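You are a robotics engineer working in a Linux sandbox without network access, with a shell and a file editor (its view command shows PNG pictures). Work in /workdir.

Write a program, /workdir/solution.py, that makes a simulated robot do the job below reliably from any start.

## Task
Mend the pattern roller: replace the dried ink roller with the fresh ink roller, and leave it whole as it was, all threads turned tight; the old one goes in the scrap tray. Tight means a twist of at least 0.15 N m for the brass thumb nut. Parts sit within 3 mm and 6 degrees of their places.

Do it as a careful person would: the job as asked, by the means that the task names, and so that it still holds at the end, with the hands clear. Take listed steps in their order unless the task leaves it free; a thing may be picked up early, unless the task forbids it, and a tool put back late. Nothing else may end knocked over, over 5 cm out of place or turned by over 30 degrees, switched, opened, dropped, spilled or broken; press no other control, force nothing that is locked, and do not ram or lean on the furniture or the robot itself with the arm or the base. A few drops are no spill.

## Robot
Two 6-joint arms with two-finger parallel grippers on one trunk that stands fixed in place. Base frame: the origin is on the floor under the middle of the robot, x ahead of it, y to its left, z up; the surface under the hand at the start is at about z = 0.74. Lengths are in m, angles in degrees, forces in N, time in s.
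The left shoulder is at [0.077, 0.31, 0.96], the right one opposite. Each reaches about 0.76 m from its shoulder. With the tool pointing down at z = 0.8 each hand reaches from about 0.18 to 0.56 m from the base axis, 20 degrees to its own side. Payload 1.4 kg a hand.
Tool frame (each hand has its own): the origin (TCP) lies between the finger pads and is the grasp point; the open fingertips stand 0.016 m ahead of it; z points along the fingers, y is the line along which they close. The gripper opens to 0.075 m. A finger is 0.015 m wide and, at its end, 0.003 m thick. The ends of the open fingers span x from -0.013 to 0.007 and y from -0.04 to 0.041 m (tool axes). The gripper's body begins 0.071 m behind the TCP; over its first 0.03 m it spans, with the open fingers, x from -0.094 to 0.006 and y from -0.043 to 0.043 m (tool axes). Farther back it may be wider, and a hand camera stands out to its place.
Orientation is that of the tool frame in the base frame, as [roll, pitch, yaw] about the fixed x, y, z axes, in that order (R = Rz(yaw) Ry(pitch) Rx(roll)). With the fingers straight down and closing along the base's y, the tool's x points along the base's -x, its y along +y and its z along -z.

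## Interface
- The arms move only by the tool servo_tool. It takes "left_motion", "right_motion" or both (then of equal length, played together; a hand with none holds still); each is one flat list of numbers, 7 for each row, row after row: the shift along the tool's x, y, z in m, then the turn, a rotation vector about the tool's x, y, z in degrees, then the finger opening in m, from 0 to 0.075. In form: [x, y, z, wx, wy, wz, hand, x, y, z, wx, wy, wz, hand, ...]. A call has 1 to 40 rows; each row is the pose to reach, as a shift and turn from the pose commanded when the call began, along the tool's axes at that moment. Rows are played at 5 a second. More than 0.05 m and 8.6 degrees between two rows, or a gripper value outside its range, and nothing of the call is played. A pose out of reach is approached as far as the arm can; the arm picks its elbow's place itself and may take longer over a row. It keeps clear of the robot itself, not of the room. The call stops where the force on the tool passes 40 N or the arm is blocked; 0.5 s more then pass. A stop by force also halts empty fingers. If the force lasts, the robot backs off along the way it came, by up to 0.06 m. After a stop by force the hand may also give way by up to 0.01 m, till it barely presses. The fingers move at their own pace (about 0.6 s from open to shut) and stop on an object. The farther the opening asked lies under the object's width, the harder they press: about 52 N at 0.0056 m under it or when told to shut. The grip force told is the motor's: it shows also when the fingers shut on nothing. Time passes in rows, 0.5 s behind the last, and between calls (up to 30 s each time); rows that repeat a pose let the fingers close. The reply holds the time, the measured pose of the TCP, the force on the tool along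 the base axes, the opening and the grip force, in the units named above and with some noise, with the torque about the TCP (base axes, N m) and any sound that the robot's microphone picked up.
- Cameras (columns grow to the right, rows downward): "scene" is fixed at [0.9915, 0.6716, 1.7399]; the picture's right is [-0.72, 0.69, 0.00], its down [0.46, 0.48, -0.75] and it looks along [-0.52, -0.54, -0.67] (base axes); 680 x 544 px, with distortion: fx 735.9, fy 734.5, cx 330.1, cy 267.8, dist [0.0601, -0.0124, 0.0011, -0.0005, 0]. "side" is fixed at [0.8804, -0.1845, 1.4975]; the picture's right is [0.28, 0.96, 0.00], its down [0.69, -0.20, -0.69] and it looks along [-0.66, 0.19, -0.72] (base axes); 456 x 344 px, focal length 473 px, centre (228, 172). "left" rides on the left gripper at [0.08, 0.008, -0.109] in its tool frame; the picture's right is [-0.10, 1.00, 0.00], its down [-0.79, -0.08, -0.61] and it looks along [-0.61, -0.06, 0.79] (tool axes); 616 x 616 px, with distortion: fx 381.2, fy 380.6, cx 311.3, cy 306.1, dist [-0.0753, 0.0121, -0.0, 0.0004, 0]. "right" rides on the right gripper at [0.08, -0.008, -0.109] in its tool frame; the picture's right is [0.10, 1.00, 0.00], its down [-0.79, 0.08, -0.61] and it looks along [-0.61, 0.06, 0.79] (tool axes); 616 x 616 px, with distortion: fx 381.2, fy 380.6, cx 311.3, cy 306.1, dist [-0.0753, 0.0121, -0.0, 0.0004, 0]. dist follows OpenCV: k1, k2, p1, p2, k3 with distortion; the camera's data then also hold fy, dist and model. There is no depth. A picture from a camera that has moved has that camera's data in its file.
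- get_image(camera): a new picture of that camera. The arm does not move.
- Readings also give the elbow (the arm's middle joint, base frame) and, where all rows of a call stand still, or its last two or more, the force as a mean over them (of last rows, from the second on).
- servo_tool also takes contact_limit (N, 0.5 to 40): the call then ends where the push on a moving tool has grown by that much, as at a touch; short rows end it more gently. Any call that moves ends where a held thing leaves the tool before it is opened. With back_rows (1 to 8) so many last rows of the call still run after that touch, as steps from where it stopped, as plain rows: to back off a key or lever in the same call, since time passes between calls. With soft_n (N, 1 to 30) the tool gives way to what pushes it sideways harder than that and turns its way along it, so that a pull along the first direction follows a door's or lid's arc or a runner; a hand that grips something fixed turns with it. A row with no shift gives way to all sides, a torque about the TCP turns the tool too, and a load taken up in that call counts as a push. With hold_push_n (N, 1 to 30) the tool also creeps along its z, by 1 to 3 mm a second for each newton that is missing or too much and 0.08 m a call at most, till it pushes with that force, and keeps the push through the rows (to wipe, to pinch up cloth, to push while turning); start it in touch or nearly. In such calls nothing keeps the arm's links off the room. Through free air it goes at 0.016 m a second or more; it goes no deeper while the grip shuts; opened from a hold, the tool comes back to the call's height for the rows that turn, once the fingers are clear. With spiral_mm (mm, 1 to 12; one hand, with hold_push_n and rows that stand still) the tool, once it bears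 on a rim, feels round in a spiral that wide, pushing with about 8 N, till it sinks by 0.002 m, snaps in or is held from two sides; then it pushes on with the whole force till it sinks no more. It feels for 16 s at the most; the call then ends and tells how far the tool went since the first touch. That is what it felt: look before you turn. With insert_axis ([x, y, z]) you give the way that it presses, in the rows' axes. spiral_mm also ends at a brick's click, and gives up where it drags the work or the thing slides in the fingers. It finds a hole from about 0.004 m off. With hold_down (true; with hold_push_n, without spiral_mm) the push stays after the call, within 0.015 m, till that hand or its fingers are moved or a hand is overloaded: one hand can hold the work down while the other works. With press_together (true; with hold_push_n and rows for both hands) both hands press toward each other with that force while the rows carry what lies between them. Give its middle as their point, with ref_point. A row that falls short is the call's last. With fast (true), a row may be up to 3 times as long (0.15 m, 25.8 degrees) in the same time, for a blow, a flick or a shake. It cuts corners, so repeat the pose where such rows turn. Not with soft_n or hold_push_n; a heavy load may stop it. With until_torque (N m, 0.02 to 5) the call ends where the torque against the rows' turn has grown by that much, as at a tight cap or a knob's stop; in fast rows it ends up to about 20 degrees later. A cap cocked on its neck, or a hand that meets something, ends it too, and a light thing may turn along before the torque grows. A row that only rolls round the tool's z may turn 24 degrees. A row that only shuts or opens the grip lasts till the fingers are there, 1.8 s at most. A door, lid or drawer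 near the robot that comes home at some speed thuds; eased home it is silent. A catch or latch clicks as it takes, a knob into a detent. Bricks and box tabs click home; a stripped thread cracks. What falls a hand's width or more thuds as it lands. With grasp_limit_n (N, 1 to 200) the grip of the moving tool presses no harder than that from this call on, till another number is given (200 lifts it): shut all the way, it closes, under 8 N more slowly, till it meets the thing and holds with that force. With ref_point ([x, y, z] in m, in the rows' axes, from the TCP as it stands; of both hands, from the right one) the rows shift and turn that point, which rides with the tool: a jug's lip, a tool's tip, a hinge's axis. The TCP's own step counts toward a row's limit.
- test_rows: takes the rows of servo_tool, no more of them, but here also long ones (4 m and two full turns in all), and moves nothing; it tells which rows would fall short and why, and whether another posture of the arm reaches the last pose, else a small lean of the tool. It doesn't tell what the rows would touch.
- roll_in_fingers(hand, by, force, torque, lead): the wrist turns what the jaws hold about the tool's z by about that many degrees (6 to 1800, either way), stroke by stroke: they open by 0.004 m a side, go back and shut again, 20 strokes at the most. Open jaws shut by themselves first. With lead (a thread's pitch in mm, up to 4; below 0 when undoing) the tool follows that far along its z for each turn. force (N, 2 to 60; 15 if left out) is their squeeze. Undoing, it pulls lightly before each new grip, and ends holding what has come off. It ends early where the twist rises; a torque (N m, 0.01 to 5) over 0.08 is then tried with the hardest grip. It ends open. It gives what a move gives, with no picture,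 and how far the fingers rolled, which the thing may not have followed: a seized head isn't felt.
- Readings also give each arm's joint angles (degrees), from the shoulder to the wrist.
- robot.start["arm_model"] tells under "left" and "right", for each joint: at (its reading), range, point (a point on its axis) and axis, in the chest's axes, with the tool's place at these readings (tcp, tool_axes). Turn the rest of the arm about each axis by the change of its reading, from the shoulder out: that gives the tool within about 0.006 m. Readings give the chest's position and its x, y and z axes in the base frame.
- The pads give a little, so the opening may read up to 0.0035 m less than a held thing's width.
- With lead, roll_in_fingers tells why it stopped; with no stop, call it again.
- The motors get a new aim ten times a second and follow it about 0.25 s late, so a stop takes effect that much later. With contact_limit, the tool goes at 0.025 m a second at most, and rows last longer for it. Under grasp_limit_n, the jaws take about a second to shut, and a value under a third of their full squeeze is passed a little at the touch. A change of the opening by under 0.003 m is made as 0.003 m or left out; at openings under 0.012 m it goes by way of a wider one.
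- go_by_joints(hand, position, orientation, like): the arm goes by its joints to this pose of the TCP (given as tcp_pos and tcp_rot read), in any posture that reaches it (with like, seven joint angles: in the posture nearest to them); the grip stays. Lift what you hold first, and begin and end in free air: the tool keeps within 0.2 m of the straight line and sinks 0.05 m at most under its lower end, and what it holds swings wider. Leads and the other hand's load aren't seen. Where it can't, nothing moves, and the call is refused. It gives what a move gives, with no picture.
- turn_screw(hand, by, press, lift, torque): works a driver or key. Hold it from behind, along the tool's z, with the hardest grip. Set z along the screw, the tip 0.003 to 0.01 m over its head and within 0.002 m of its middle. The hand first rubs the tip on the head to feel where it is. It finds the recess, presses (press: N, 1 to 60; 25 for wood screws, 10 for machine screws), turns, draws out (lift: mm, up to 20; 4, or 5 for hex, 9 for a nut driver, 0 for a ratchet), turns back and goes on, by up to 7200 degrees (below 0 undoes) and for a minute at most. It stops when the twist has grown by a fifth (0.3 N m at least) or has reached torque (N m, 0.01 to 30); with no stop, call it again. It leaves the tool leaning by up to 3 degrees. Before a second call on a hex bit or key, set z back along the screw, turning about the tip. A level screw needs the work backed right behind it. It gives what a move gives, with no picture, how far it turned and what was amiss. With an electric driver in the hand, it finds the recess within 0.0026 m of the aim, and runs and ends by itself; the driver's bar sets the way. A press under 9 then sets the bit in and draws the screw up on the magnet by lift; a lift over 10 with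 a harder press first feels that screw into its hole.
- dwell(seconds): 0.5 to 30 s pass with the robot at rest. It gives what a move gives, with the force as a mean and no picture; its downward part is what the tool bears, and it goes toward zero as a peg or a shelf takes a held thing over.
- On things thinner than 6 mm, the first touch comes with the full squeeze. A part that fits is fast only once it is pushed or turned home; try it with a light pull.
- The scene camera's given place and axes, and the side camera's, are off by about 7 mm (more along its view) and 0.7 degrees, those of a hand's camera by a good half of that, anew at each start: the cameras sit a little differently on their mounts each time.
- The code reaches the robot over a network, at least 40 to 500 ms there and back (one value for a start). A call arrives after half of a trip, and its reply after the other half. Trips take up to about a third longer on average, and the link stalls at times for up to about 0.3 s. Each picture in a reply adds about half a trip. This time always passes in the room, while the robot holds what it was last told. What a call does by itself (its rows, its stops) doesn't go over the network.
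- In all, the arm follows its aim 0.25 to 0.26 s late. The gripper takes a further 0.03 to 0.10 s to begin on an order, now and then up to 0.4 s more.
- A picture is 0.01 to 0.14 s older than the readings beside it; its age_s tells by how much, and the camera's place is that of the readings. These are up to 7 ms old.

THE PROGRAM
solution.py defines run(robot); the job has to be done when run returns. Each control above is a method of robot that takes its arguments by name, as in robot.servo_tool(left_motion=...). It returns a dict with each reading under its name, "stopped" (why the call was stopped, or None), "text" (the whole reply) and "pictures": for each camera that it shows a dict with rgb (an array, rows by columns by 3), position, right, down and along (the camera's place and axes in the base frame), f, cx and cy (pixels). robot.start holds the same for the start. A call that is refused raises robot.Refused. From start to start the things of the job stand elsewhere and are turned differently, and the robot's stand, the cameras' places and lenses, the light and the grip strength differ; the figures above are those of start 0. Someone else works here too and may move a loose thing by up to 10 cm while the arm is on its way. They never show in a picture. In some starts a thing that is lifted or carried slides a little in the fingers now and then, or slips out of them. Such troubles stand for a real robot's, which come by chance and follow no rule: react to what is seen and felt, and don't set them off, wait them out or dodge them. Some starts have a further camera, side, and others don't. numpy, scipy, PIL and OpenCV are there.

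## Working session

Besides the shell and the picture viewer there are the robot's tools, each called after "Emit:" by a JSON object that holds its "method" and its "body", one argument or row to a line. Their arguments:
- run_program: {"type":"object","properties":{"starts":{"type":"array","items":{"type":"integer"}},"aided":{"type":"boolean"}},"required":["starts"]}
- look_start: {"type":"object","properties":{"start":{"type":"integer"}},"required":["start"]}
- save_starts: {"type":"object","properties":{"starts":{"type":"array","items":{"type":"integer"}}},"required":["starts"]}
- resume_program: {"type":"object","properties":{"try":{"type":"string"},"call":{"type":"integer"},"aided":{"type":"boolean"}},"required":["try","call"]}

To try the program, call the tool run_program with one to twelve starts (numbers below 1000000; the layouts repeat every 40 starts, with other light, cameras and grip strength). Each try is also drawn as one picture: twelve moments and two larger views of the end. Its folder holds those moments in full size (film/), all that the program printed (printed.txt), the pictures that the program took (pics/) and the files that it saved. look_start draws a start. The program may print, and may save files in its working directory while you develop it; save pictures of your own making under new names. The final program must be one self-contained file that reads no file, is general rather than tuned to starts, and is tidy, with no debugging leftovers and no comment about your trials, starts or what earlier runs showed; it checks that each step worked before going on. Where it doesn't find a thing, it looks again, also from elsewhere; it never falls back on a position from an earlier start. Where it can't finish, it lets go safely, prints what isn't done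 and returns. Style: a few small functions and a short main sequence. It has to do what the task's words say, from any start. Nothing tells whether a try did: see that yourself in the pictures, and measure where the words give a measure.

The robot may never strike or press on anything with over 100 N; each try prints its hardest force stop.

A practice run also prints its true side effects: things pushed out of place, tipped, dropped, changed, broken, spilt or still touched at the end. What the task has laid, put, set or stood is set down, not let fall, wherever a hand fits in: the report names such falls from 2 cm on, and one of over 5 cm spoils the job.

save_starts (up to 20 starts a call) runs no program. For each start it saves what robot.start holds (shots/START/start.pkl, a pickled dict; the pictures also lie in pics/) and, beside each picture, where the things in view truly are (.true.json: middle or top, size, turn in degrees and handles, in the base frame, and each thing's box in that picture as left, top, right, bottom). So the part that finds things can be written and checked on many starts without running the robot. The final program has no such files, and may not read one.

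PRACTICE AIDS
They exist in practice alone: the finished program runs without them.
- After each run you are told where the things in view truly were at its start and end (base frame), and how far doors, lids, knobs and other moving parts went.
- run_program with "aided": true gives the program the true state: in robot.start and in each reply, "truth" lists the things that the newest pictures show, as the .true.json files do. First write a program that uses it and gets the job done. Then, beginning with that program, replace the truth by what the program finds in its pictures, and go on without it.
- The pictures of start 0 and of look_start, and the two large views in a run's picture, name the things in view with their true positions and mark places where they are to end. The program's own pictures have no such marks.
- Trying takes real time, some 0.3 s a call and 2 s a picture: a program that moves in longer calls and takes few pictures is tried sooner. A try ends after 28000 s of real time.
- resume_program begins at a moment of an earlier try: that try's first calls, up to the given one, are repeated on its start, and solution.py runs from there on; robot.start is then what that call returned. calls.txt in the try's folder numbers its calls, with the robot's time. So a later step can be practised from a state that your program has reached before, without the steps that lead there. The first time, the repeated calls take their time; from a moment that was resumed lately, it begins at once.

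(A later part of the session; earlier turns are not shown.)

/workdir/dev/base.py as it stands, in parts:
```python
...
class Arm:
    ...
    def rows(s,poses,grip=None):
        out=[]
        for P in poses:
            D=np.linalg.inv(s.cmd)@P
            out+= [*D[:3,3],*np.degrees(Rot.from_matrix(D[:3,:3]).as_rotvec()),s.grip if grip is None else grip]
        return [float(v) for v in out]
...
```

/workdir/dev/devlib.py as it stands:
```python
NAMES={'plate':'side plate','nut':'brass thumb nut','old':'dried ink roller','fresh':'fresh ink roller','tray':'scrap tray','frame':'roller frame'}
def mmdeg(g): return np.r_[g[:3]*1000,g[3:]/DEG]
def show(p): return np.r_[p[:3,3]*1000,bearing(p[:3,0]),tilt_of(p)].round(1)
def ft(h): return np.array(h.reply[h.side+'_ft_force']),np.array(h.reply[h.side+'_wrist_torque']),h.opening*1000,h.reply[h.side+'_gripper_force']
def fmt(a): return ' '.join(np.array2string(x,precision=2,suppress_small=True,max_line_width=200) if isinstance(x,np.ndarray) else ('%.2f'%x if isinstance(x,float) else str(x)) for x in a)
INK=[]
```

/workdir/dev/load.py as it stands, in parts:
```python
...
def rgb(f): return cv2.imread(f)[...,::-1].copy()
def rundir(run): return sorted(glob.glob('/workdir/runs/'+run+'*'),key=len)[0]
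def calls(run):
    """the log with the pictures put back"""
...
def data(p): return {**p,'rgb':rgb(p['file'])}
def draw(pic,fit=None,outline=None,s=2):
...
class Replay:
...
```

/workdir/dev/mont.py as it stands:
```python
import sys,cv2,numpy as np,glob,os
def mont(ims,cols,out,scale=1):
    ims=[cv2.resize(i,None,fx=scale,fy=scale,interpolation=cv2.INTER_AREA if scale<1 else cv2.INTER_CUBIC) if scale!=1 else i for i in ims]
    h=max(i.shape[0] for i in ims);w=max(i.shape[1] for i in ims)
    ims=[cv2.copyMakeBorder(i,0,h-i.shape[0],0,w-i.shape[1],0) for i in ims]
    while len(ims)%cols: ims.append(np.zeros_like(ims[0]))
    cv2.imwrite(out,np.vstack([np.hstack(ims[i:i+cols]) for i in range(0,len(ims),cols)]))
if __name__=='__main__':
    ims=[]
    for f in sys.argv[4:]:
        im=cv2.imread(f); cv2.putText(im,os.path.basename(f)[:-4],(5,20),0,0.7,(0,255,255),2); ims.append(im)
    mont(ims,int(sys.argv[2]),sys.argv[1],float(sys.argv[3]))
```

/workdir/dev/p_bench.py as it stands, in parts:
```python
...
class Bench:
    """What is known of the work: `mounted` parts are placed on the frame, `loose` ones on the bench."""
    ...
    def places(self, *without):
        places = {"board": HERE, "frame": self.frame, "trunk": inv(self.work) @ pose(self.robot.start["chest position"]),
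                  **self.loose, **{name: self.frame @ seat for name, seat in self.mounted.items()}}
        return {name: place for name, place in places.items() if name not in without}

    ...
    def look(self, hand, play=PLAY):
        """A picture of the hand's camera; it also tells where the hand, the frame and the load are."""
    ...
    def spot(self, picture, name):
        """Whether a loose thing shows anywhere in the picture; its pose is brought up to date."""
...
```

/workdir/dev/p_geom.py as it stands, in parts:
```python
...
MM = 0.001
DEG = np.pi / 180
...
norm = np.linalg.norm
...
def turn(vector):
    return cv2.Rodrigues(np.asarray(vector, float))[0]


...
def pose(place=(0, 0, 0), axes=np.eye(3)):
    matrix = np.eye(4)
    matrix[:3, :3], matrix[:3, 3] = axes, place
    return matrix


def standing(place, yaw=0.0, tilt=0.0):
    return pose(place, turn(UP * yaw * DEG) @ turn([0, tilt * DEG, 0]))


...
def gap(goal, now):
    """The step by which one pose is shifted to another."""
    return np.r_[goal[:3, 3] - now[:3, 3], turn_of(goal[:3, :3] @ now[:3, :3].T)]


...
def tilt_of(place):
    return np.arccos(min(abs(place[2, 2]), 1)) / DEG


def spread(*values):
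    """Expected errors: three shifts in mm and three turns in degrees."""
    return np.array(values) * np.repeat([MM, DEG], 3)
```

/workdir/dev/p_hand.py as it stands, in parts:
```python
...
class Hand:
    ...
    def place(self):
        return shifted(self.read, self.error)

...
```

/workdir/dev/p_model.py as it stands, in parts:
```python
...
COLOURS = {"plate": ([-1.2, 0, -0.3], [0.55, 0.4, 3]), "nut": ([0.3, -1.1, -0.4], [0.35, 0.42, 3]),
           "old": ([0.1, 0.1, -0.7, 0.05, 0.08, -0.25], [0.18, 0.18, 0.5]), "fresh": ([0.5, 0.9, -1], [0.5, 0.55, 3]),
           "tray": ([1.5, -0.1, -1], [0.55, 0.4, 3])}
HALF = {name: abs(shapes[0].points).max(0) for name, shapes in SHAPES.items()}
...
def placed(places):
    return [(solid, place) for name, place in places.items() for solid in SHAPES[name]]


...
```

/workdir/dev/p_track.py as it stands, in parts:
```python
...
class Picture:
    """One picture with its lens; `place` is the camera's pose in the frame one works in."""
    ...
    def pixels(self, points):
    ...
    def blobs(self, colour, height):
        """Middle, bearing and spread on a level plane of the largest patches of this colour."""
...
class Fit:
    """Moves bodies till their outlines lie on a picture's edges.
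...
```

View /workdir/v/m.png

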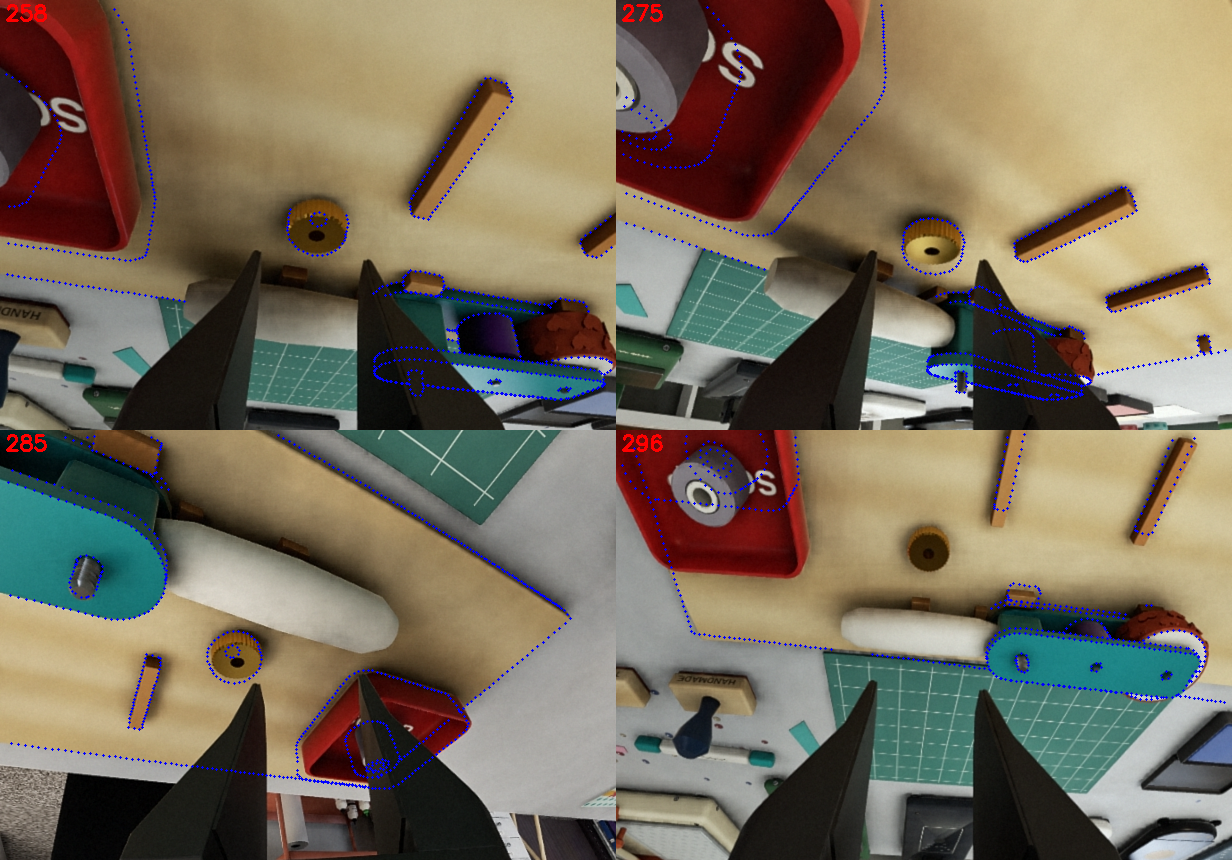

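```bash
cd /workdir/dev && cat > t30.py <<'E'
from load import *
L=calls('018_start53')
for c in (121,135,258,275):
    print(c,[t for t in L[c][2]['truth'] if 'nut' in t['name']])
for c in range(276,297):
    n,kw,r=L[c]
    if n=='servo_tool': print(c,[k for k in kw],len(list(kw.values())[0])//7,'L',np.array(r['left_joint angles']),np.array(r['left_tcp_pos'])*1000,'R',np.array(r['right_joint angles']),[v for k,v in r.items() if k=='stopped' and v or 'out of reach' in k])
print(np.array(L[0][2]['arm_model']['left']['range']))
K={k['call']:k for k in pickle.load(open(rundir('018_start53')+'/kept.pkl','rb'))}
ims=[]
for c in (135,258,260,275,285,296):
    k=K[c]; pic=Picture(data(L[c][2]['pictures'][k['side']])); pic.place=k['cam']
    u,v=pic.pixels(np.array([-47,-106.5,5])*MM).astype(int)
    ims.append(cv2.resize(pic.rgb[v-45:v+45,u-45:u+45,::-1].astype(np.uint8),None,fx=4,fy=4,interpolation=cv2.INTER_CUBIC))
mont(ims,3,'/workdir/v/m.png')
E
python3 t30.py
```

```text
121 [{'name': 'brass thumb nut', 'centre': [0.521, 0.057, 0.802], 'size': [0.024, 0.024, 0.01], 'yaw': -99.0, 'tilt': 0, 'foot_top_z': [0.797, 0.807]}]
135 [{'name': 'brass thumb nut', 'centre': [0.473, -0.005, 0.754], 'size': [0.024, 0.024, 0.01], 'yaw': -78.0, 'tilt': 0, 'foot_top_z': [0.749, 0.759]}]
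258 [{'name': 'brass thumb nut', 'centre': [0.473, -0.005, 0.754], 'size': [0.024, 0.024, 0.01], 'yaw': -78.0, 'tilt': 0, 'foot_top_z': [0.749, 0.759]}]
275 [{'name': 'brass thumb nut', 'centre': [0.473, -0.005, 0.754], 'size': [0.024, 0.024, 0.01], 'yaw': -78.0, 'tilt': 0, 'foot_top_z': [0.749, 0.759]}]
277 ['right_motion'] 2 L [-26.1  -9.    0.  113.1  72.9  86.5 -25.8] [239.5 397.7 976.1] R [35.7 39.6  0.  89.4 21.5 91.  -0.8] []
278 ['right_motion'] 23 L [-26.1  -9.    0.  113.1  72.9  86.5 -25.9] [239.5 397.8 976.1] R [-19.5  -7.7   0.  113.5  72.4  89.9 -20.7] []
279 ['left_motion'] 35 L [  38.2   62.7    0.    45.7   70.3   76.4 -102.4] [471.4 -20.4 815.4] R [-19.6  -7.7   0.  113.5  72.4  89.9 -20.7] []
282 ['left_motion'] 1 L [  38.2   62.9    0.    44.8   70.8   76.4 -102.5] [472.5 -20.6 817.9] R [-19.6  -7.7   0.  113.5  72.4  89.9 -20.7] []
283 ['left_motion'] 4 L [  35.4   71.2    0.    28.4   76.6   71.1 -110.6] [502.3 -32.2 819.9] R [-19.6  -7.7   0.  113.5  72.4  89.9 -20.7] []
284 ['left_motion'] 5 L [  35.4   71.6    0.    27.9   76.5   71.1 -110.6] [503.5 -33.7 819.1] R [-19.6  -7.6   0.  113.5  72.4  89.9 -20.7] []
286 ['left_motion', 'contact_limit'] 10 L [  35.3   75.     0.    26.5   72.9   68.6 -115.9] [512.  -48.8 798.3] R [-19.5  -7.7   0.  113.5  72.4  89.9 -20.7] ['stopped in row 4 (left hand): the force on the tool passed its limit at 40 N (the readings are from after the stop); the commanded pose is now the measured one', 'row 4 (row 4: joint 4 at its end (1 is at the shoulder); short by 0.005 m and 3.0 degrees)']
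287 ['left_motion'] 6 L [  35.2   77.2    0.    25.7   73.3   66.2 -116.6] [504.3 -51.6 782.5] R [-19.5  -7.6   0.  113.4  72.4  89.9 -20.7] ['stopped in row 4 (left hand): the force on the tool passed its limit at 40 N (the readings are from after the stop); the commanded pose is now the measured one']
289 ['left_motion'] 2 L [  35.2   76.3    0.    27.2   72.5   65.6 -117. ] [503.2 -52.9 783.8] R [-19.5  -7.6   0.  113.4  72.4  89.9 -20.7] ['stopped in row 2 (left hand): the force on the tool passed its limit at 40 N (the readings are from after the stop); the commanded pose is now the measured one']
290 ['left_motion'] 37 L [-25.2  -8.8   0.  112.9  72.4  87.5 -25.9] [242.2 399.1 976.4] R [-19.5  -7.6   0.  113.4  72.4  89.9 -20.7] []
291 ['right_motion'] 21 L [-25.2  -8.8   0.  112.9  72.4  87.5 -25.9] [242.3 399.1 976.5] R [36.8 38.7  0.  93.9 10.8 97.5  8.3] []
292 ['right_motion'] 6 L [-25.2  -8.8   0.  112.9  72.4  87.5 -25.9] [242.3 399.2 976.5] R [36.8 40.   0.  95.   8.4 97.5  8.3] []
294 ['right_motion'] 1 L [-25.3  -8.8   0.  112.9  72.4  87.5 -25.9] [242.3 399.2 976.6] R [36.4 40.2  0.  94.   8.7 97.5  7.9] []
295 ['right_motion'] 11 L [-25.3  -8.8   0.  112.8  72.4  87.5 -25.8] [242.3 399.2 976.6] R [ 37.   52.9   0.   48.8  64.5 100.1  33.7] []
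[[-148.  173.]
 [ -88.  118.]
 [   0.    0.]
 [   2.  175.]
 [ -88.   88.]
 [   2.  178.]
 [-118.  118.]]
```

View /workdir/v/m.png

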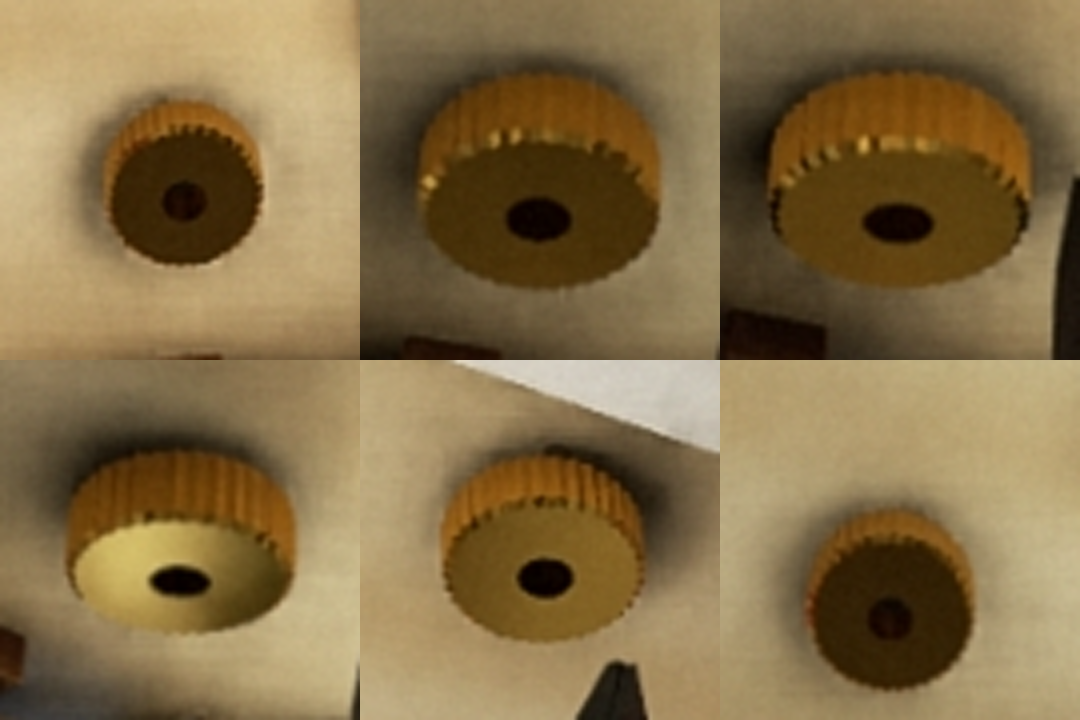

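```bash
cd /workdir/dev && cat t26.py; cat reg.py; cat ed.py; cat mk.sh
```

```text
from load import *
import sys
ims=[]
for arg in sys.argv[1:]:
    run,c,n=arg.split(':'); c=int(c)
    L=calls(run); K=pickle.load(open(rundir(run)+'/kept.pkl','rb')); R=Replay(L[0][2]); b=Bench(R); k=[k for k in K if k['call']==c][0]
    b.work,b.frame,b.mounted,b.loose=k['work'],k['frame'],dict(k['mounted']),dict(k['loose'])
    h=b.hands[k['side']=='right']; h.reply=[l[2] for l in L[:c] if l[0]!='get_image'][-1]; h.mount=k['mount']; h.error=gap(k['tcp'],k['read']); h.checked=h.read; h.load=k['load']; h.hold=k['hold']
    R.next=L[c][2]['pictures'][k['side']]; pic=b.look(h); old=b.loose.pop(n,None); VERBOSE[0]=1; print(arg,end=' '); ok=b.spot(pic,n); VERBOSE[0]=0
    if not ok: print('none')
    p=b.loose[n] if ok else old
    f=Fit(pic,[(placed({n:p}),pose(p[:3,3]),spread(.1,.1,.1,.1,.1,.1))],0,placed(b.places(n)))
    im=draw(pic,f,s=2); q=(pic.pixels(p[:3,3])*2).astype(int); x=np.clip(q[0]-190,0,im.shape[1]-380); y=np.clip(q[1]-190,0,im.shape[0]-380)
    im=im[y:y+380,x:x+380].copy(); cv2.putText(im,'%d %s %.2f %d'%(c,n,f.match,f.seen),(5,20),0,.7,(0,255,255),2); ims.append(im)
while len(ims)%4: ims.append(ims[0]*0)
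cv2.imwrite('/workdir/v/m.png',np.vstack([np.hstack(ims[i:i+4]) for i in range(0,len(ims),4)]))
from load import *
# regression over recorded looks: reg.py MODE runs...   MODE: frame | spot | track
import sys
mode=sys.argv[1]; step=int(os.environ.get('STEP',1))
def TR(L,call):
    T={}
    for l in L[:call+1]:
        if isinstance(l[2],dict) and l[2].get('truth'): T={t['name']:t for t in l[2]['truth']}
    return T
for run in sys.argv[2:]:
    L=calls(run); K=pickle.load(open(rundir(run)+'/kept.pkl','rb'))
    c=[x for x in L[0][2]['truth'] if x['name']=='pattern roller board'][0]['centre']; W=np.array([c[0]+.06,c[1]+.051,.749])
    R=Replay(L[0][2]); b=Bench(R); out=[]; fits=[]
    _F=Fit.__init__
    def init(s,*a,**k): _F(s,*a,**k); fits.append(s)
    Fit.__init__=init
    for i,k in enumerate(K):
        if i%step: continue
        b.work,b.mounted,b.loose=k['work'],dict(k['mounted']),dict(k['loose'])
        if mode!='frame': b.frame=k['frame']
        h=b.hands[k['side']=='right']; h.reply=[l[2] for l in L[:k['call']] if l[0]!='get_image'][-1]; h.mount=k['mount']; h.error=gap(k['tcp'],k['read']); h.checked=h.read; h.load=k['load']; h.hold=k['hold']
        R.next=L[k['call']][2]['pictures'][k['side']]; T=TR(L,k['call']); del fits[:]
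        rng=np.random.default_rng(i); h.error=h.error+rng.normal(size=6)*spread(1,1,1,.3,.3,.3)
        pic=b.look(h)
        if mode=='frame':
            if 'roller frame' in T:
                t=(T['roller frame']['centre']-W)*1000; e=apply(b.frame,[0,-.048,0])*1000
                out.append((k['call'],e[0]-t[0],e[1]-t[1],fits[-1].match))
            continue
        for n in ('nut','plate','old','fresh','tray'):
            if n in b.mounted or n==h.load or NAMES[n] not in T: continue
            t=T[NAMES[n]]['centre']-W; px=pic.pixels(t[None]); vis=pic.shows(px,25)[0] and apply(inv(pic.place),t)[2]>0.02
            keep_=b.loose.get(n)
            if mode=='spot': b.loose.pop(n,None); ok=b.spot(pic,n)
            elif keep_ is None or not vis or norm(keep_[:3,3]-t)>.008: continue
            else: ok=b.track(pic,n)
            e=norm(b.loose[n][:3,3]-t)*1000 if ok else -1
            out.append((k['call'],n,vis,e))
            if keep_ is not None: b.loose[n]=keep_
            else: b.loose.pop(n,None)
    Fit.__init__=_F
    if mode=='frame':
        o=np.array(out); e=o[:,1:3]-np.median(o[:,1:3],0)
        print(run,'n',len(o),'bias',np.median(o[:,1:3],0),'sd',e.std(0),'match',np.percentile(o[:,3],[0,10,50]),'bad',[(int(r[0]),round(float(norm(x)),1)) for r,x in zip(o,e) if norm(x)>1.8][:14])
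    else:
        for n in ('nut','plate','old','fresh','tray'):
            o=[r for r in out if r[1]==n]
            if o: print(run,n,'vis',sum(r[2] for r in o),'miss',[r[0] for r in o if r[2] and r[3]<0][:12],'wrong',[(r[0],int(r[3])) for r in o if r[3]>6][:12],'med/90%',np.percentile([r[3] for r in o if 0<=r[3]<6] or [0],[50,90]).round(1))
print('ink',{n:np.percentile([v for k,v in INK if k==n] or [0],[0,2,50,98,100]) for n in('old','fresh')})
def sub(f,a,b):
    s=open(f).read(); assert s.count(a)==1,(f,s.count(a),a); open(f,'w').write(s.replace(a,b))
def cut(f,a,z,b):
    s=open(f).read(); i=s.index(a); j=s.index(z,i) if z else len(s); open(f,'w').write(s[:i]+b+s[j:])
cd /workdir/dev; cat p_geom.py p_track.py p_model.py p_hand.py p_bench.py p_plan.py p_job.py $1 devlib.py rec.py > ../solution.py; cd ..; python3 -c "import solution"
```

```bash
cd /workdir/dev && rm -rf bak2 && mkdir bak2 && cp p_*.py bak2/ && cat > t31.py <<'E'
from load import *
import sys
def setup(run,c):
    L=calls(run); K=pickle.load(open(rundir(run)+'/kept.pkl','rb')); R=Replay(L[0][2]); b=Bench(R); k=[k for k in K if k['call']==c][0]
    b.work,b.frame,b.mounted,b.loose=k['work'],k['frame'],dict(k['mounted']),dict(k['loose'])
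    h=b.hands[k['side']=='right']; h.reply=[l[2] for l in L[:c] if l[0]!='get_image'][-1]; h.mount=k['mount']; h.error=gap(k['tcp'],k['read']); h.checked=h.read; h.load=k['load']; h.hold=k['hold']
    R.next=L[c][2]['pictures'][k['side']]; return b,h,b.look(h)
if __name__=='__main__':
  for arg in sys.argv[1:]:
    run,c,n=arg.split(':'); b,h,pic=setup(run,int(c)); b.loose.pop(n,None); _m=b.measure; rows=[]
    def m(p,name,guess,*a):
        r=_m(p,name,guess,*a)
        if r[0]: rows.append('%.2f@%d'%(r[0],tilt_of(r[1])))
        else: rows.append('-')
        return r
    b.measure=m; b.spot(pic,n); print(arg,' '.join(rows), show(b.loose[n]) if n in b.loose else None)
E
python3 t31.py 018_start53:{135,256,258,260,265,268,273,275,280,285}:nut
```

```text
018_start53:135:nut - 0.77@80 0.68@79 0.49@89 - 0.49@89 0.45@89 [ -44.9 -106.6    2.2 -179.4   80.7]
018_start53:256:nut 0.94@0 0.87@85 0.88@85 - - - 0.49@83 - - - - - - - - - - - - - - [ -47.5 -106.7    5.     5.2    0. ]
018_start53:258:nut 0.95@0 0.86@82 0.86@81 0.51@72 - - - - - - - - - - [ -47.4 -106.9    5.    21.8    0. ]
018_start53:260:nut 0.98@0 0.51@89 0.89@69 0.52@74 - - - - - - - - - - - - - - - - - [ -47.4 -106.9    5.    22.3    0. ]
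018_start53:265:nut 0.84@0 0.83@77 0.81@78 0.58@79 - 0.45@73 0.50@77 - - - - - - - [ -47.5 -106.8    5.    20.7    0. ]
018_start53:268:nut - - 0.59@81 - - - 0.55@82 None
018_start53:273:nut 0.99@0 0.52@77 0.88@80 0.50@83 0.43@78 - 0.46@77 - - - - - - - - - - - - - - [ -47.3 -106.9    5.    58.6    0. ]
018_start53:275:nut 1.00@0 - 0.90@65 0.68@76 - - - - - - - - - - - - - - - - - - - - - - - - [ -47.4 -107.     5.    53.3    0. ]
018_start53:280:nut 0.98@0 0.68@80 0.71@81 0.67@81 - - - 0.99@0 - - - - - - [ -47.4 -106.8    5.  -175.3    0. ]
018_start53:285:nut 0.99@0 0.71@88 0.72@89 0.63@89 - - 0.64@78 0.46@22 - 0.44@71 - - 0.44@81 0.44@81 [ -47.4 -106.9    5.  -164.6    0. ]
```

```bash
cd /workdir/dev && cat > t32.py <<'E'
from t31 import *
ims=[]
for c in (135,268):
    b,h,pic=setup('018_start53',c); n='nut'; b.loose.pop(n,None)
    for middle,axis,width in pic.blobs(COLOURS[n],HALF[n][2]):
        if norm(middle-[-.047,-.106,0])>.02: continue
        print(middle*1000,width*1000)
        guess=standing(middle); reach=int(min(pic.focus[0]*.015/norm(middle-pic.place[:3,3]),40))
        for g,r in((guess,reach),(pose([-.0474,-.1069,.005]),0)):
            f=Fit(pic,[(placed({n:g}),pose(g[:3,3]),spread(6,6,4,8,8,10))],r,placed(b.places(n))); print(r,f.match,f.seen,f.outline.shown,show(f.motions[0]@g))
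            im=draw(pic,f,s=4); q=(pic.pixels(middle)*4).astype(int); ims.append(im[q[1]-170:q[1]+170,q[0]-170:q[0]+170])
mont(ims,4,'/workdir/v/m.png')
E
python3 t32.py
```

```text
[ -47.5  -106.79    5.01] 6.9743997336916355
23 0.8888888888888888 40 0.5925925925925926 [ -46.2 -106.7    2.9    0.1    1.3]
0 0.8676470588235294 59 1.0 [ -46.9 -106.7    3.9    1.     1. ]
[ -47.53 -106.75    5.01] 6.942972335921018
23 0.9534883720930233 41 0.5454545454545454 [ -45.5 -106.6    1.7   -1.4    1.5]
0 0.9534883720930233 41 0.5454545454545454 [ -45.4 -106.6    1.6   -0.1    1.8]
```

View /workdir/v/m.png

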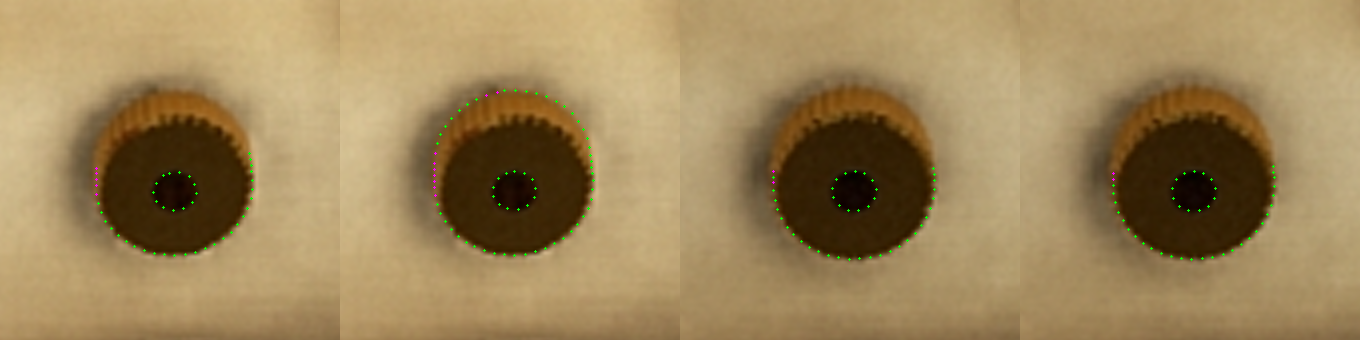

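```bash
cd /workdir/dev && cat > t33.py <<'E'
from load import *
L=calls('018_start53'); last=None
for c in range(250,len(L)):
    if not isinstance(L[c][2],dict): continue
    T={t['name']:t for t in L[c][2].get('truth') or []}
    s=[(n,T[n]['centre'],T[n]['yaw'],T[n]['tilt']) for n in ('roller frame','pattern roller board') if n in T]
    if s and s!=last: print(c,s)
    last=s or last
E
python3 t33.py | head -30; awk '$1>=286 && $1<=330' ../runs/018_start53/notes.txt | cut -c1-150 | head -70
```

```text
250 [('roller frame', [0.52, 0.053, 0.775], -90.0, 0), ('pattern roller board', [0.46, 0.05, 0.75], -90.0, 0)]
286 [('roller frame', [0.519, 0.051, 0.782], -92.0, 7), ('pattern roller board', [0.46, 0.05, 0.75], -90.0, 0)]
287 [('roller frame', [0.516, 0.052, 0.78], -87.0, 13), ('pattern roller board', [0.46, 0.05, 0.75], -90.0, 0)]
336 [('roller frame', [0.516, 0.051, 0.78], -87.0, 13), ('pattern roller board', [0.46, 0.05, 0.75], -90.0, 0)]
365 [('roller frame', [0.508, 0.051, 0.78], -85.0, 34), ('pattern roller board', [0.46, 0.05, 0.75], -90.0, 0)]
366 [('roller frame', [0.516, 0.051, 0.78], -87.0, 13), ('pattern roller board', [0.46, 0.05, 0.75], -90.0, 0)]
384 [('roller frame', [0.515, 0.051, 0.781], -87.0, 12), ('pattern roller board', [0.46, 0.05, 0.75], -90.0, 0)]
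386 [('roller frame', [0.516, 0.051, 0.782], -88.0, 11), ('pattern roller board', [0.46, 0.05, 0.75], -90.0, 0)]
388 [('roller frame', [0.524, 0.052, 0.778], -89.0, 10), ('pattern roller board', [0.46, 0.05, 0.75], -90.0, 0)]
482 [('roller frame', [0.524, 0.052, 0.778], -89.0, 9), ('pattern roller board', [0.46, 0.05, 0.75], -90.0, 0)]
485 [('roller frame', [0.524, 0.053, 0.778], -89.0, 10), ('pattern roller board', [0.46, 0.05, 0.75], -90.0, 0)]
286 611s    short ['stopped in row 4 (left hand): the force on the tool passed its limit at 40 N (the readings are from after the stop); the commanded
287 613s    short ['stopped in row 4 (left hand): the force on the tool passed its limit at 40 N (the readings are from after the stop); the commanded
288 613s    fit 3 0.52 539
288 613s    fit 7 0.32 319
288 613s    track tray 0 [ -82.8 -218.    16.7   -0.1    3.1] T(-75,-216,12 -90/0)
288 613s    spot tray 0.81 [ -97.6 -221.3   14.5   89.6    3.4] T(-75,-216,12 -90/0)
288 613s plan nut right [ 23.84  36.     7.     0.   -28.    24.42] put 130.00 28.00 [ -50. -110.    5.    0.    0.] (36,)
289 618s    short ['stopped in row 2 (left hand): the force on the tool passed its limit at 40 N (the readings are from after the stop); the commanded
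293 633s    fit 1.68 0.47 369
293 633s    fit 4.37 0.49 373
293 633s BLIND right [ -5.28 -17.96  -2.93   0.22   1.31  -1.56] pinch [ -35.88 -108.15   53.69] frame [0.32 0.28 0.74]
293 633s    track nut 0 [ -43.1 -102.8    9.1   32.4   75.9] T(-47,-106,5 -78/0)
296 639s    fit 3 0.53 464
296 639s    fit 7 0.60 553
296 639s look right [ 27.61 -10.65  -1.57  -2.65  10.49  -0.65] pinch [-20.94 -99.13 124.82] frame [ 0.83 -1.63  1.8 ]
296 639s    spot nut 0.83 [ -39.5 -107.4    5.    80.5    0. ] T(-47,-106,5 -78/0)
297 639s    fit 3 0.19 171
297 639s    fit 7 0.45 443
297 639s    track tray 0.82 [ -98.4 -219.4   13.9   93.4    4.2] T(-75,-216,12 -90/0)
297 639s plan nut right [10.  15.   3.6  0.  15.   0. ] put 10.00 15.00 [  2.2 -46.3  53.3   1.8   0. ] (43,)
300 647s    fit 2.39 0.47 364
300 647s    fit 5.77 0.49 371
300 647s BLIND right [ 27.61 -10.65  -1.57  -2.65  10.49  -0.65] pinch [ -34.23 -108.57   49.63] frame [ 0.83 -1.63  1.8 ]
300 647s    track nut 0.93 [ -30.2 -101.8    6.3   17.5   13.7] T(-47,-106,5 -78/0)
301 647s    fit 3 0.20 175
301 647s    fit 7 0.43 435
301 647s    track tray 0.87 [ -81.9 -217.7   30.6   90.2    0.8] T(-75,-216,12 -90/0)
301 647s plan nut left [17.5 36.   7.   0.  36.  13.7] put 10.00 36.00 [ -50. -110.    5.    0.    0.] (34,)
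306 663s    fit 3 0.30 247
306 663s    fit 7 0.61 466
306 663s look left [12.78  4.   -5.8  -2.2  16.84 -2.06] pinch [ -13.89 -101.45   59.71] frame [-1.18 -2.03  1.59]
306 663s    track nut 0 [ -38.6 -107.3   10.7   18.6   13.6] T(-47,-106,5 -78/0)
310 676s    fit 1.91 0.55 463
310 676s    fit 4.82 0.58 488
310 676s look right [35.48 -8.67  2.24 -4.21 13.25 -1.85] pinch [  -7.83 -106.69  148.93] frame [-0.06 -0.75  2.24]
310 676s    seated nut 0 [0. 0. 0. 0. 0. 0.] z 50.30 T(-47,-106,5 -78/0) T(-4,-49,31 -87/13)
310 676s    spot nut 0.67 [ -44.  -108.1    5.5  -81.4    4.1] T(-47,-106,5 -78/0)
311 676s    fit 3 0.21 192
311 676s    fit 7 0.45 448
311 676s    track tray 0.90 [ -77.3 -217.    35.4   90.6    0.8] T(-75,-216,12 -90/0)
311 676s plan nut left [-50.   15.    3.6   0.   15.    0. ] put -50.07 18.66 [  1.7 -45.4  53.3   2.2   0. ] (43,)
314 691s    fit 2.52 0.50 331
314 691s    fit 6.03 0.58 375
314 691s look left [18.6   5.85 -0.62 -1.24 16.59  0.06] pinch [ -35.11 -107.76   62.39] frame [-0.06  0.59  2.16]
314 691s    track nut 0.86 [ -45.2 -107.3   15.    17.2   13.2] T(-47,-106,5 -78/0)
316 697s    fit 2.44 0.51 371
316 697s    fit 5.88 0.49 353
316 697s BLIND left [18.6   5.85 -0.62 -1.24 16.59  0.06] pinch [ -42.11 -109.19   44.09] frame [-0.06  0.59  2.16]
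316 697s    track nut 0.89 [ -40.1 -106.1   13.7   18.    13.9] T(-47,-106,5 -78/0)
318 700s    fit 2.72 0.49 270
318 700s    fit 6.43 0.48 269
318 700s BLIND left [18.6   5.85 -0.62 -1.24 16.59  0.06] pinch [ -38.5  -107.96   24.39] frame [-0.06  0.59  2.16]
318 700s    track nut 0.90 [ -34.8 -103.6   13.4   16.4   13.6] T(-47,-106,5 -78/0)
323 710s gripped nut [-1.1  0.4  2.2] [-0.01 -0.02 -0.03] 22.90 26.80
324 710s    fit 2.78 0.43 256
324 710s    fit 6.55 0.46 272
324 710s BLIND left [18.6   5.85 -0.62 -1.24 16.59  0.06] pinch [ -35.56 -103.67   18.04] frame [-0.06  0.59  2.16]
324 710s    track nut 0.89 [ -33.9 -103.2   14.3   15.9   13.7] T(-47,-106,5 -78/0)
324 710s hold nut [ 1.61  0.5  -3.77]
327 718s    load nut 0.99 0.99 71 [-0.01 -0.01  0.02  0.04  0.09 -0.01] tilt 0.43
327 718s    fit 2.39 0.15 143
327 718s    fit 5.78 0.62 600
327 718s look left [ 14.26   2.12 -15.3   -2.6   15.8   -1.77] pinch [ -3.86 -46.27  62.84] frame [-0.23  0.38  1.81]
327 718s post 1.00 15 [0.53 0.37]
329 722s    load nut 1.00 1.00 73 [-0.03  0.01  0.01  0.09  0.13 -0.06] tilt 0.19
329 722s    fit 1.14 0.61 610
329 722s look left [ 16.65   3.2  -15.18  -2.68  16.15  -1.57] pinch [  2.87 -42.8   67.53] frame [0.23 0.37 1.84]
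329 722s   align [-2.47  0.76 -3.29 -0.03 -0.47  0.94] [2.39 2.39] T(-9,-50,67 -144/13)
```

```bash
cd /workdir/dev && cat > t34.py <<'E'
from load import *
import sys
for run in sys.argv[1:]:
    L=calls(run); side=None; aim={}
    def rd(r,s): return pose(r[s+'_tcp_pos'],Rotation.from_euler('xyz',r[s+'_tcp_rot'],degrees=True).as_matrix())
    aim={s:rd(L[0][2],s) for s in('left','right')}; out=[]
    for c,(n,kw,r) in enumerate(L[:140]):
        if n!='servo_tool': continue
        s='left' if 'left_motion' in kw else 'right'; rows=np.reshape(kw[s+'_motion'],(-1,7)); a0=aim[s]
        aim[s]=a0@pose(rows[-1,:3],turn(rows[-1,3:6]*DEG))
        if r['stopped']: aim[s]=rd(r,s)
        if len(rows)>14 and rows[-1,6]==0: out.append((c,mmdeg(gap(rd(L[c-1][2],s),a0)),mmdeg(gap(rd(r,s),aim[s])),np.array(r[s+'_joint angles'])))
    print(run)
    for o in out[3:4]+out[-3:]: print('  ',o[0],'lag at start',o[1].round(1),'at end',o[2].round(1),o[3])
E
python3 t34.py 018_start61 018_start53 018_start42 017_start31
```

```text
018_start61
   41 lag at start [ 0.9 -0.4  1.9  0.1 -0.2  0.1] at end [-5.7  3.7 -0.8  1.   1.5 -0.9] [ 36.7  66.    0.   40.4  63.7 115.4  71.2]
   118 lag at start [-0.1 -0.1  1.3 -0.  -0.3  0.1] at end [-4.1  1.3 -0.4  0.1  1.  -0.4] [ 36.7  64.6   0.   42.   62.5 115.2  71.7]
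   124 lag at start [ 0.9  0.5  0.8  0.2 -0.1  0.2] at end [-3.9  1.6  0.1  0.1  1.  -0.5] [ 36.6  65.3   0.   40.2  63.8 115.2  71.7]
   130 lag at start [-0.   0.6 -1.5  0.1 -0.  -0.1] at end [ 0.8 -0.7  0.3 -0.4 -0.  -0.4] [ 36.6  65.1   0.   40.9  62.  115.3  71.6]
018_start53
   39 lag at start [-0.   0.1  1.4 -0.  -0.1 -0. ] at end [ 1.6 -1.3  1.8 -0.5 -0.4 -0.5] [ 29.7  64.9   0.   40.4  71.9 106.   95.1]
   90 lag at start [-0.4  1.1 -2.3  0.3  0.1  0.3] at end [ 1.5 -1.2 -0.1 -0.5 -0.7 -0.5] [ 29.7  65.4   0.   39.   72.9 106.   94.7]
   97 lag at start [-1.3  0.7 -1.3  0.2  0.2  0.2] at end [ 1.  -1.  -0.2 -0.5 -0.4 -0.2] [ 29.5  65.9   0.   37.8  73.9 105.7  94.9]
   105 lag at start [ 0.3  0.6  0.7 -0.1  0.2  0.2] at end [ 1.6 -1.5  0.8 -0.6 -0.2 -0.3] [ 29.7  64.5   0.   40.3  72.2 106.   95.2]
018_start42
   37 lag at start [ 0.4  0.9  0.3  0.2 -0.2  0.3] at end [ 0.9 -0.8  0.3 -0.4 -0.2 -0.4] [ 33.3  44.9   0.   79.4  59.3 101.8  99.8]
   94 lag at start [ 0.   0.1 -0.4  0.1  0.1  0.2] at end [ 1.5 -0.2  0.9 -0.3 -0.3 -0.5] [ 33.   44.2   0.   79.5  59.7 102.   99.6]
   100 lag at start [ 0.6  0.6 -0.2  0.1 -0.1 -0.1] at end [ 1.  -1.7 -0.2 -0.2  0.1 -0.6] [ 33.3  44.3   0.   79.4  59.7 102.   99.8]
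   107 lag at start [ 0.8  0.8  1.2 -0.  -0.2  0. ] at end [ 1.1 -1.5  1.4 -0.2 -0.1 -0.5] [ 33.2  44.2   0.   79.4  59.9 102.1  99.7]
017_start31
   37 lag at start [-0.4 -0.6  1.6  0.1 -0.1  0.2] at end [-5.   2.7  2.1  0.6  1.1 -0.6] [ 38.9  52.8   0.   64.7  67.2 103.3 100.2]
   92 lag at start [-0.4 -0.7  1.1  0.  -0.2  0.2] at end [-5.9  1.9  1.4  0.5  1.3 -0.7] [ 38.8  52.9   0.   63.6  68.4 102.9 100.1]
   99 lag at start [-1.1 -0.4  1.   0.2  0.   0.2] at end [-5.1  2.8  0.8  0.4  1.  -0.8] [ 38.9  52.7   0.   64.2  67.8 103.2 100. ]
   105 lag at start [-0.5 -0.3 -1.2 -0.  -0.3 -0.1] at end [-3.9  1.4 -0.1  0.1  0.9 -0.2] [ 38.8  52.4   0.   65.   67.  103.1 100.7]
```

```bash
cd /workdir/dev && cat > t35.py <<'E'
from load import *
L=calls('018_start53')
def rd(r,s): return pose(r[s+'_tcp_pos'],Rotation.from_euler('xyz',r[s+'_tcp_rot'],degrees=True).as_matrix())
for c in (279,282,283,284,286,287,289):
    n,kw,r=L[c]; rows=np.reshape(kw['left_motion'],(-1,7)); p=rd(L[c-1][2],'left')
    print(c,'last row base',p[:3,:3]@rows[-1,:3]*1000,p[:3,:3]@rows[-1,3:6],'moved',mmdeg(gap(rd(r,'left'),p)))
    print('   ',r['text'][:420].replace('\n',' | '))
print([ (k,v) for k,v in L[283][2].items() if k not in('text','truth','pictures')])
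E
python3 t35.py
```

```text
279 last row base [ 231.59 -418.14 -163.2 ] [  -8.09  -11.22 -140.38] moved [ 231.9  -418.2  -160.7    -8.13  -11.35 -140.05]
    clock: 601.4 | left_tcp_pos: [0.4714, -0.0204, 0.8154] | left_tcp_rot: [175.7, 13.0, 38.7] | left_ft_force: [-4.4, 3.0, -0.3] | left_mean force: [-3.64, 3.1, 0.01] | left_wrist_torque: [0.01, -0.02, 0.02] | left_opening: 0.0374 | left_gripper_force: 0.1 | left_joint angles: [38.2, 62.7, 0.0, 45.7, 70.3, 76.4, -102.4] | left_elbow: [0.2601, 0.1428, 1.0811] | right_tcp_pos: [0.2461, -0.3822, 0.9712] | right_tcp_rot: [-179.5, 1.7, -178.9] | riTraceback (most recent call last):
  File "/workdir/dev/t35.py", line 5, in <module>
    n,kw,r=L[c]; rows=np.reshape(kw['left_motion'],(-1,7)); p=rd(L[c-1][2],'left')
                                                              ~~^^^^^^^^^^^^^^^^^^
  File "/workdir/dev/t35.py", line 3, in rd
    def rd(r,s): return pose(r[s+'_tcp_pos'],Rotation.from_euler('xyz',r[s+'_tcp_rot'],degrees=True).as_matrix())
                             ~^^^^^^^^^^^^^^
KeyError: 'left_tcp_pos'
```

```bash
cd /workdir/dev && cat > t35.py <<'E'
from load import *
L=calls('018_start53')
def rd(r,s): return pose(r[s+'_tcp_pos'],Rotation.from_euler('xyz',r[s+'_tcp_rot'],degrees=True).as_matrix())
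p=rd(L[279][2],'left')
for c in (282,283,284,286,287,289):
    n,kw,r=L[c]; rows=np.reshape(kw['left_motion'],(-1,7))
    print(c,'last row base',p[:3,:3]@rows[-1,:3]*1000,p[:3,:3]@rows[-1,3:6],'moved',mmdeg(gap(rd(r,'left'),p))); p=rd(r,'left')
print([ (k,v) for k,v in L[283][2].items() if k not in('text','truth','pictures') and 'right' not in k])
from t31 import setup
b,h,pic=setup('018_start53',280); print(show(b.loose['nut']))
E
python3 t35.py
```

```text
282 last row base [2.29 0.05 3.83] [ 0.15 -0.17  0.34] moved [ 1.1  -0.2   2.5  -0.09 -0.2   0.04]
283 last row base [ 3.9   6.5  -0.47] [-3.03  5.9  -5.2 ] moved [ 29.8  -11.6    2.    -6.65  -0.67  -5.28]
284 last row base [ 0.17 -0.1  -1.45] [-0. -0. -0.] moved [ 1.2  -1.5  -0.8  -0.11 -0.19 -0.04]
286 last row base [  9.53  -4.58 -19.01] [  2.34  -0.31 -10.41] moved [  8.5  -15.1  -20.8   -3.81  -1.63  -4.99]
287 last row base [ 0.  0. 30.] [-0.  0. -0.] moved [ -7.7   -2.8  -15.8   -1.02   2.61  -0.86]
289 last row base [-0.    0.   44.22] [-0. -0.  0.] moved [-1.1  -1.3   1.3  -0.55  0.08 -0.33]
[('stopped', None), ('clock', 607.1), ('left_tcp_pos', [0.5023, -0.0322, 0.8199]), ('left_tcp_rot', [169.5, 16.2, 31.9]), ('left_ft_force', [-6.0, 4.4, -1.4]), ('left_mean force', [-4.76, 2.24, -1.03]), ('left_wrist_torque', [-0.32, -0.5, 0.05]), ('left_opening', 0.0374), ('left_gripper_force', 0.0), ('left_joint angles', [35.4, 71.2, 0.0, 28.4, 76.6, 71.1, -110.6]), ('left_elbow', [0.2799, 0.1439, 1.0448]), ("left joints allow a turn about the tool's z of", [0.0, 0.0]), ('chest position', [-0.0001, -0.0, 0.9599]), ('chest axes', [[1.0, 0.0, 0.0], [0.0, 1.0, 0.0], [0.0, 0.0, 1.0]])]
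[ -49.7 -108.8    6.2   38.5   63.3]
```

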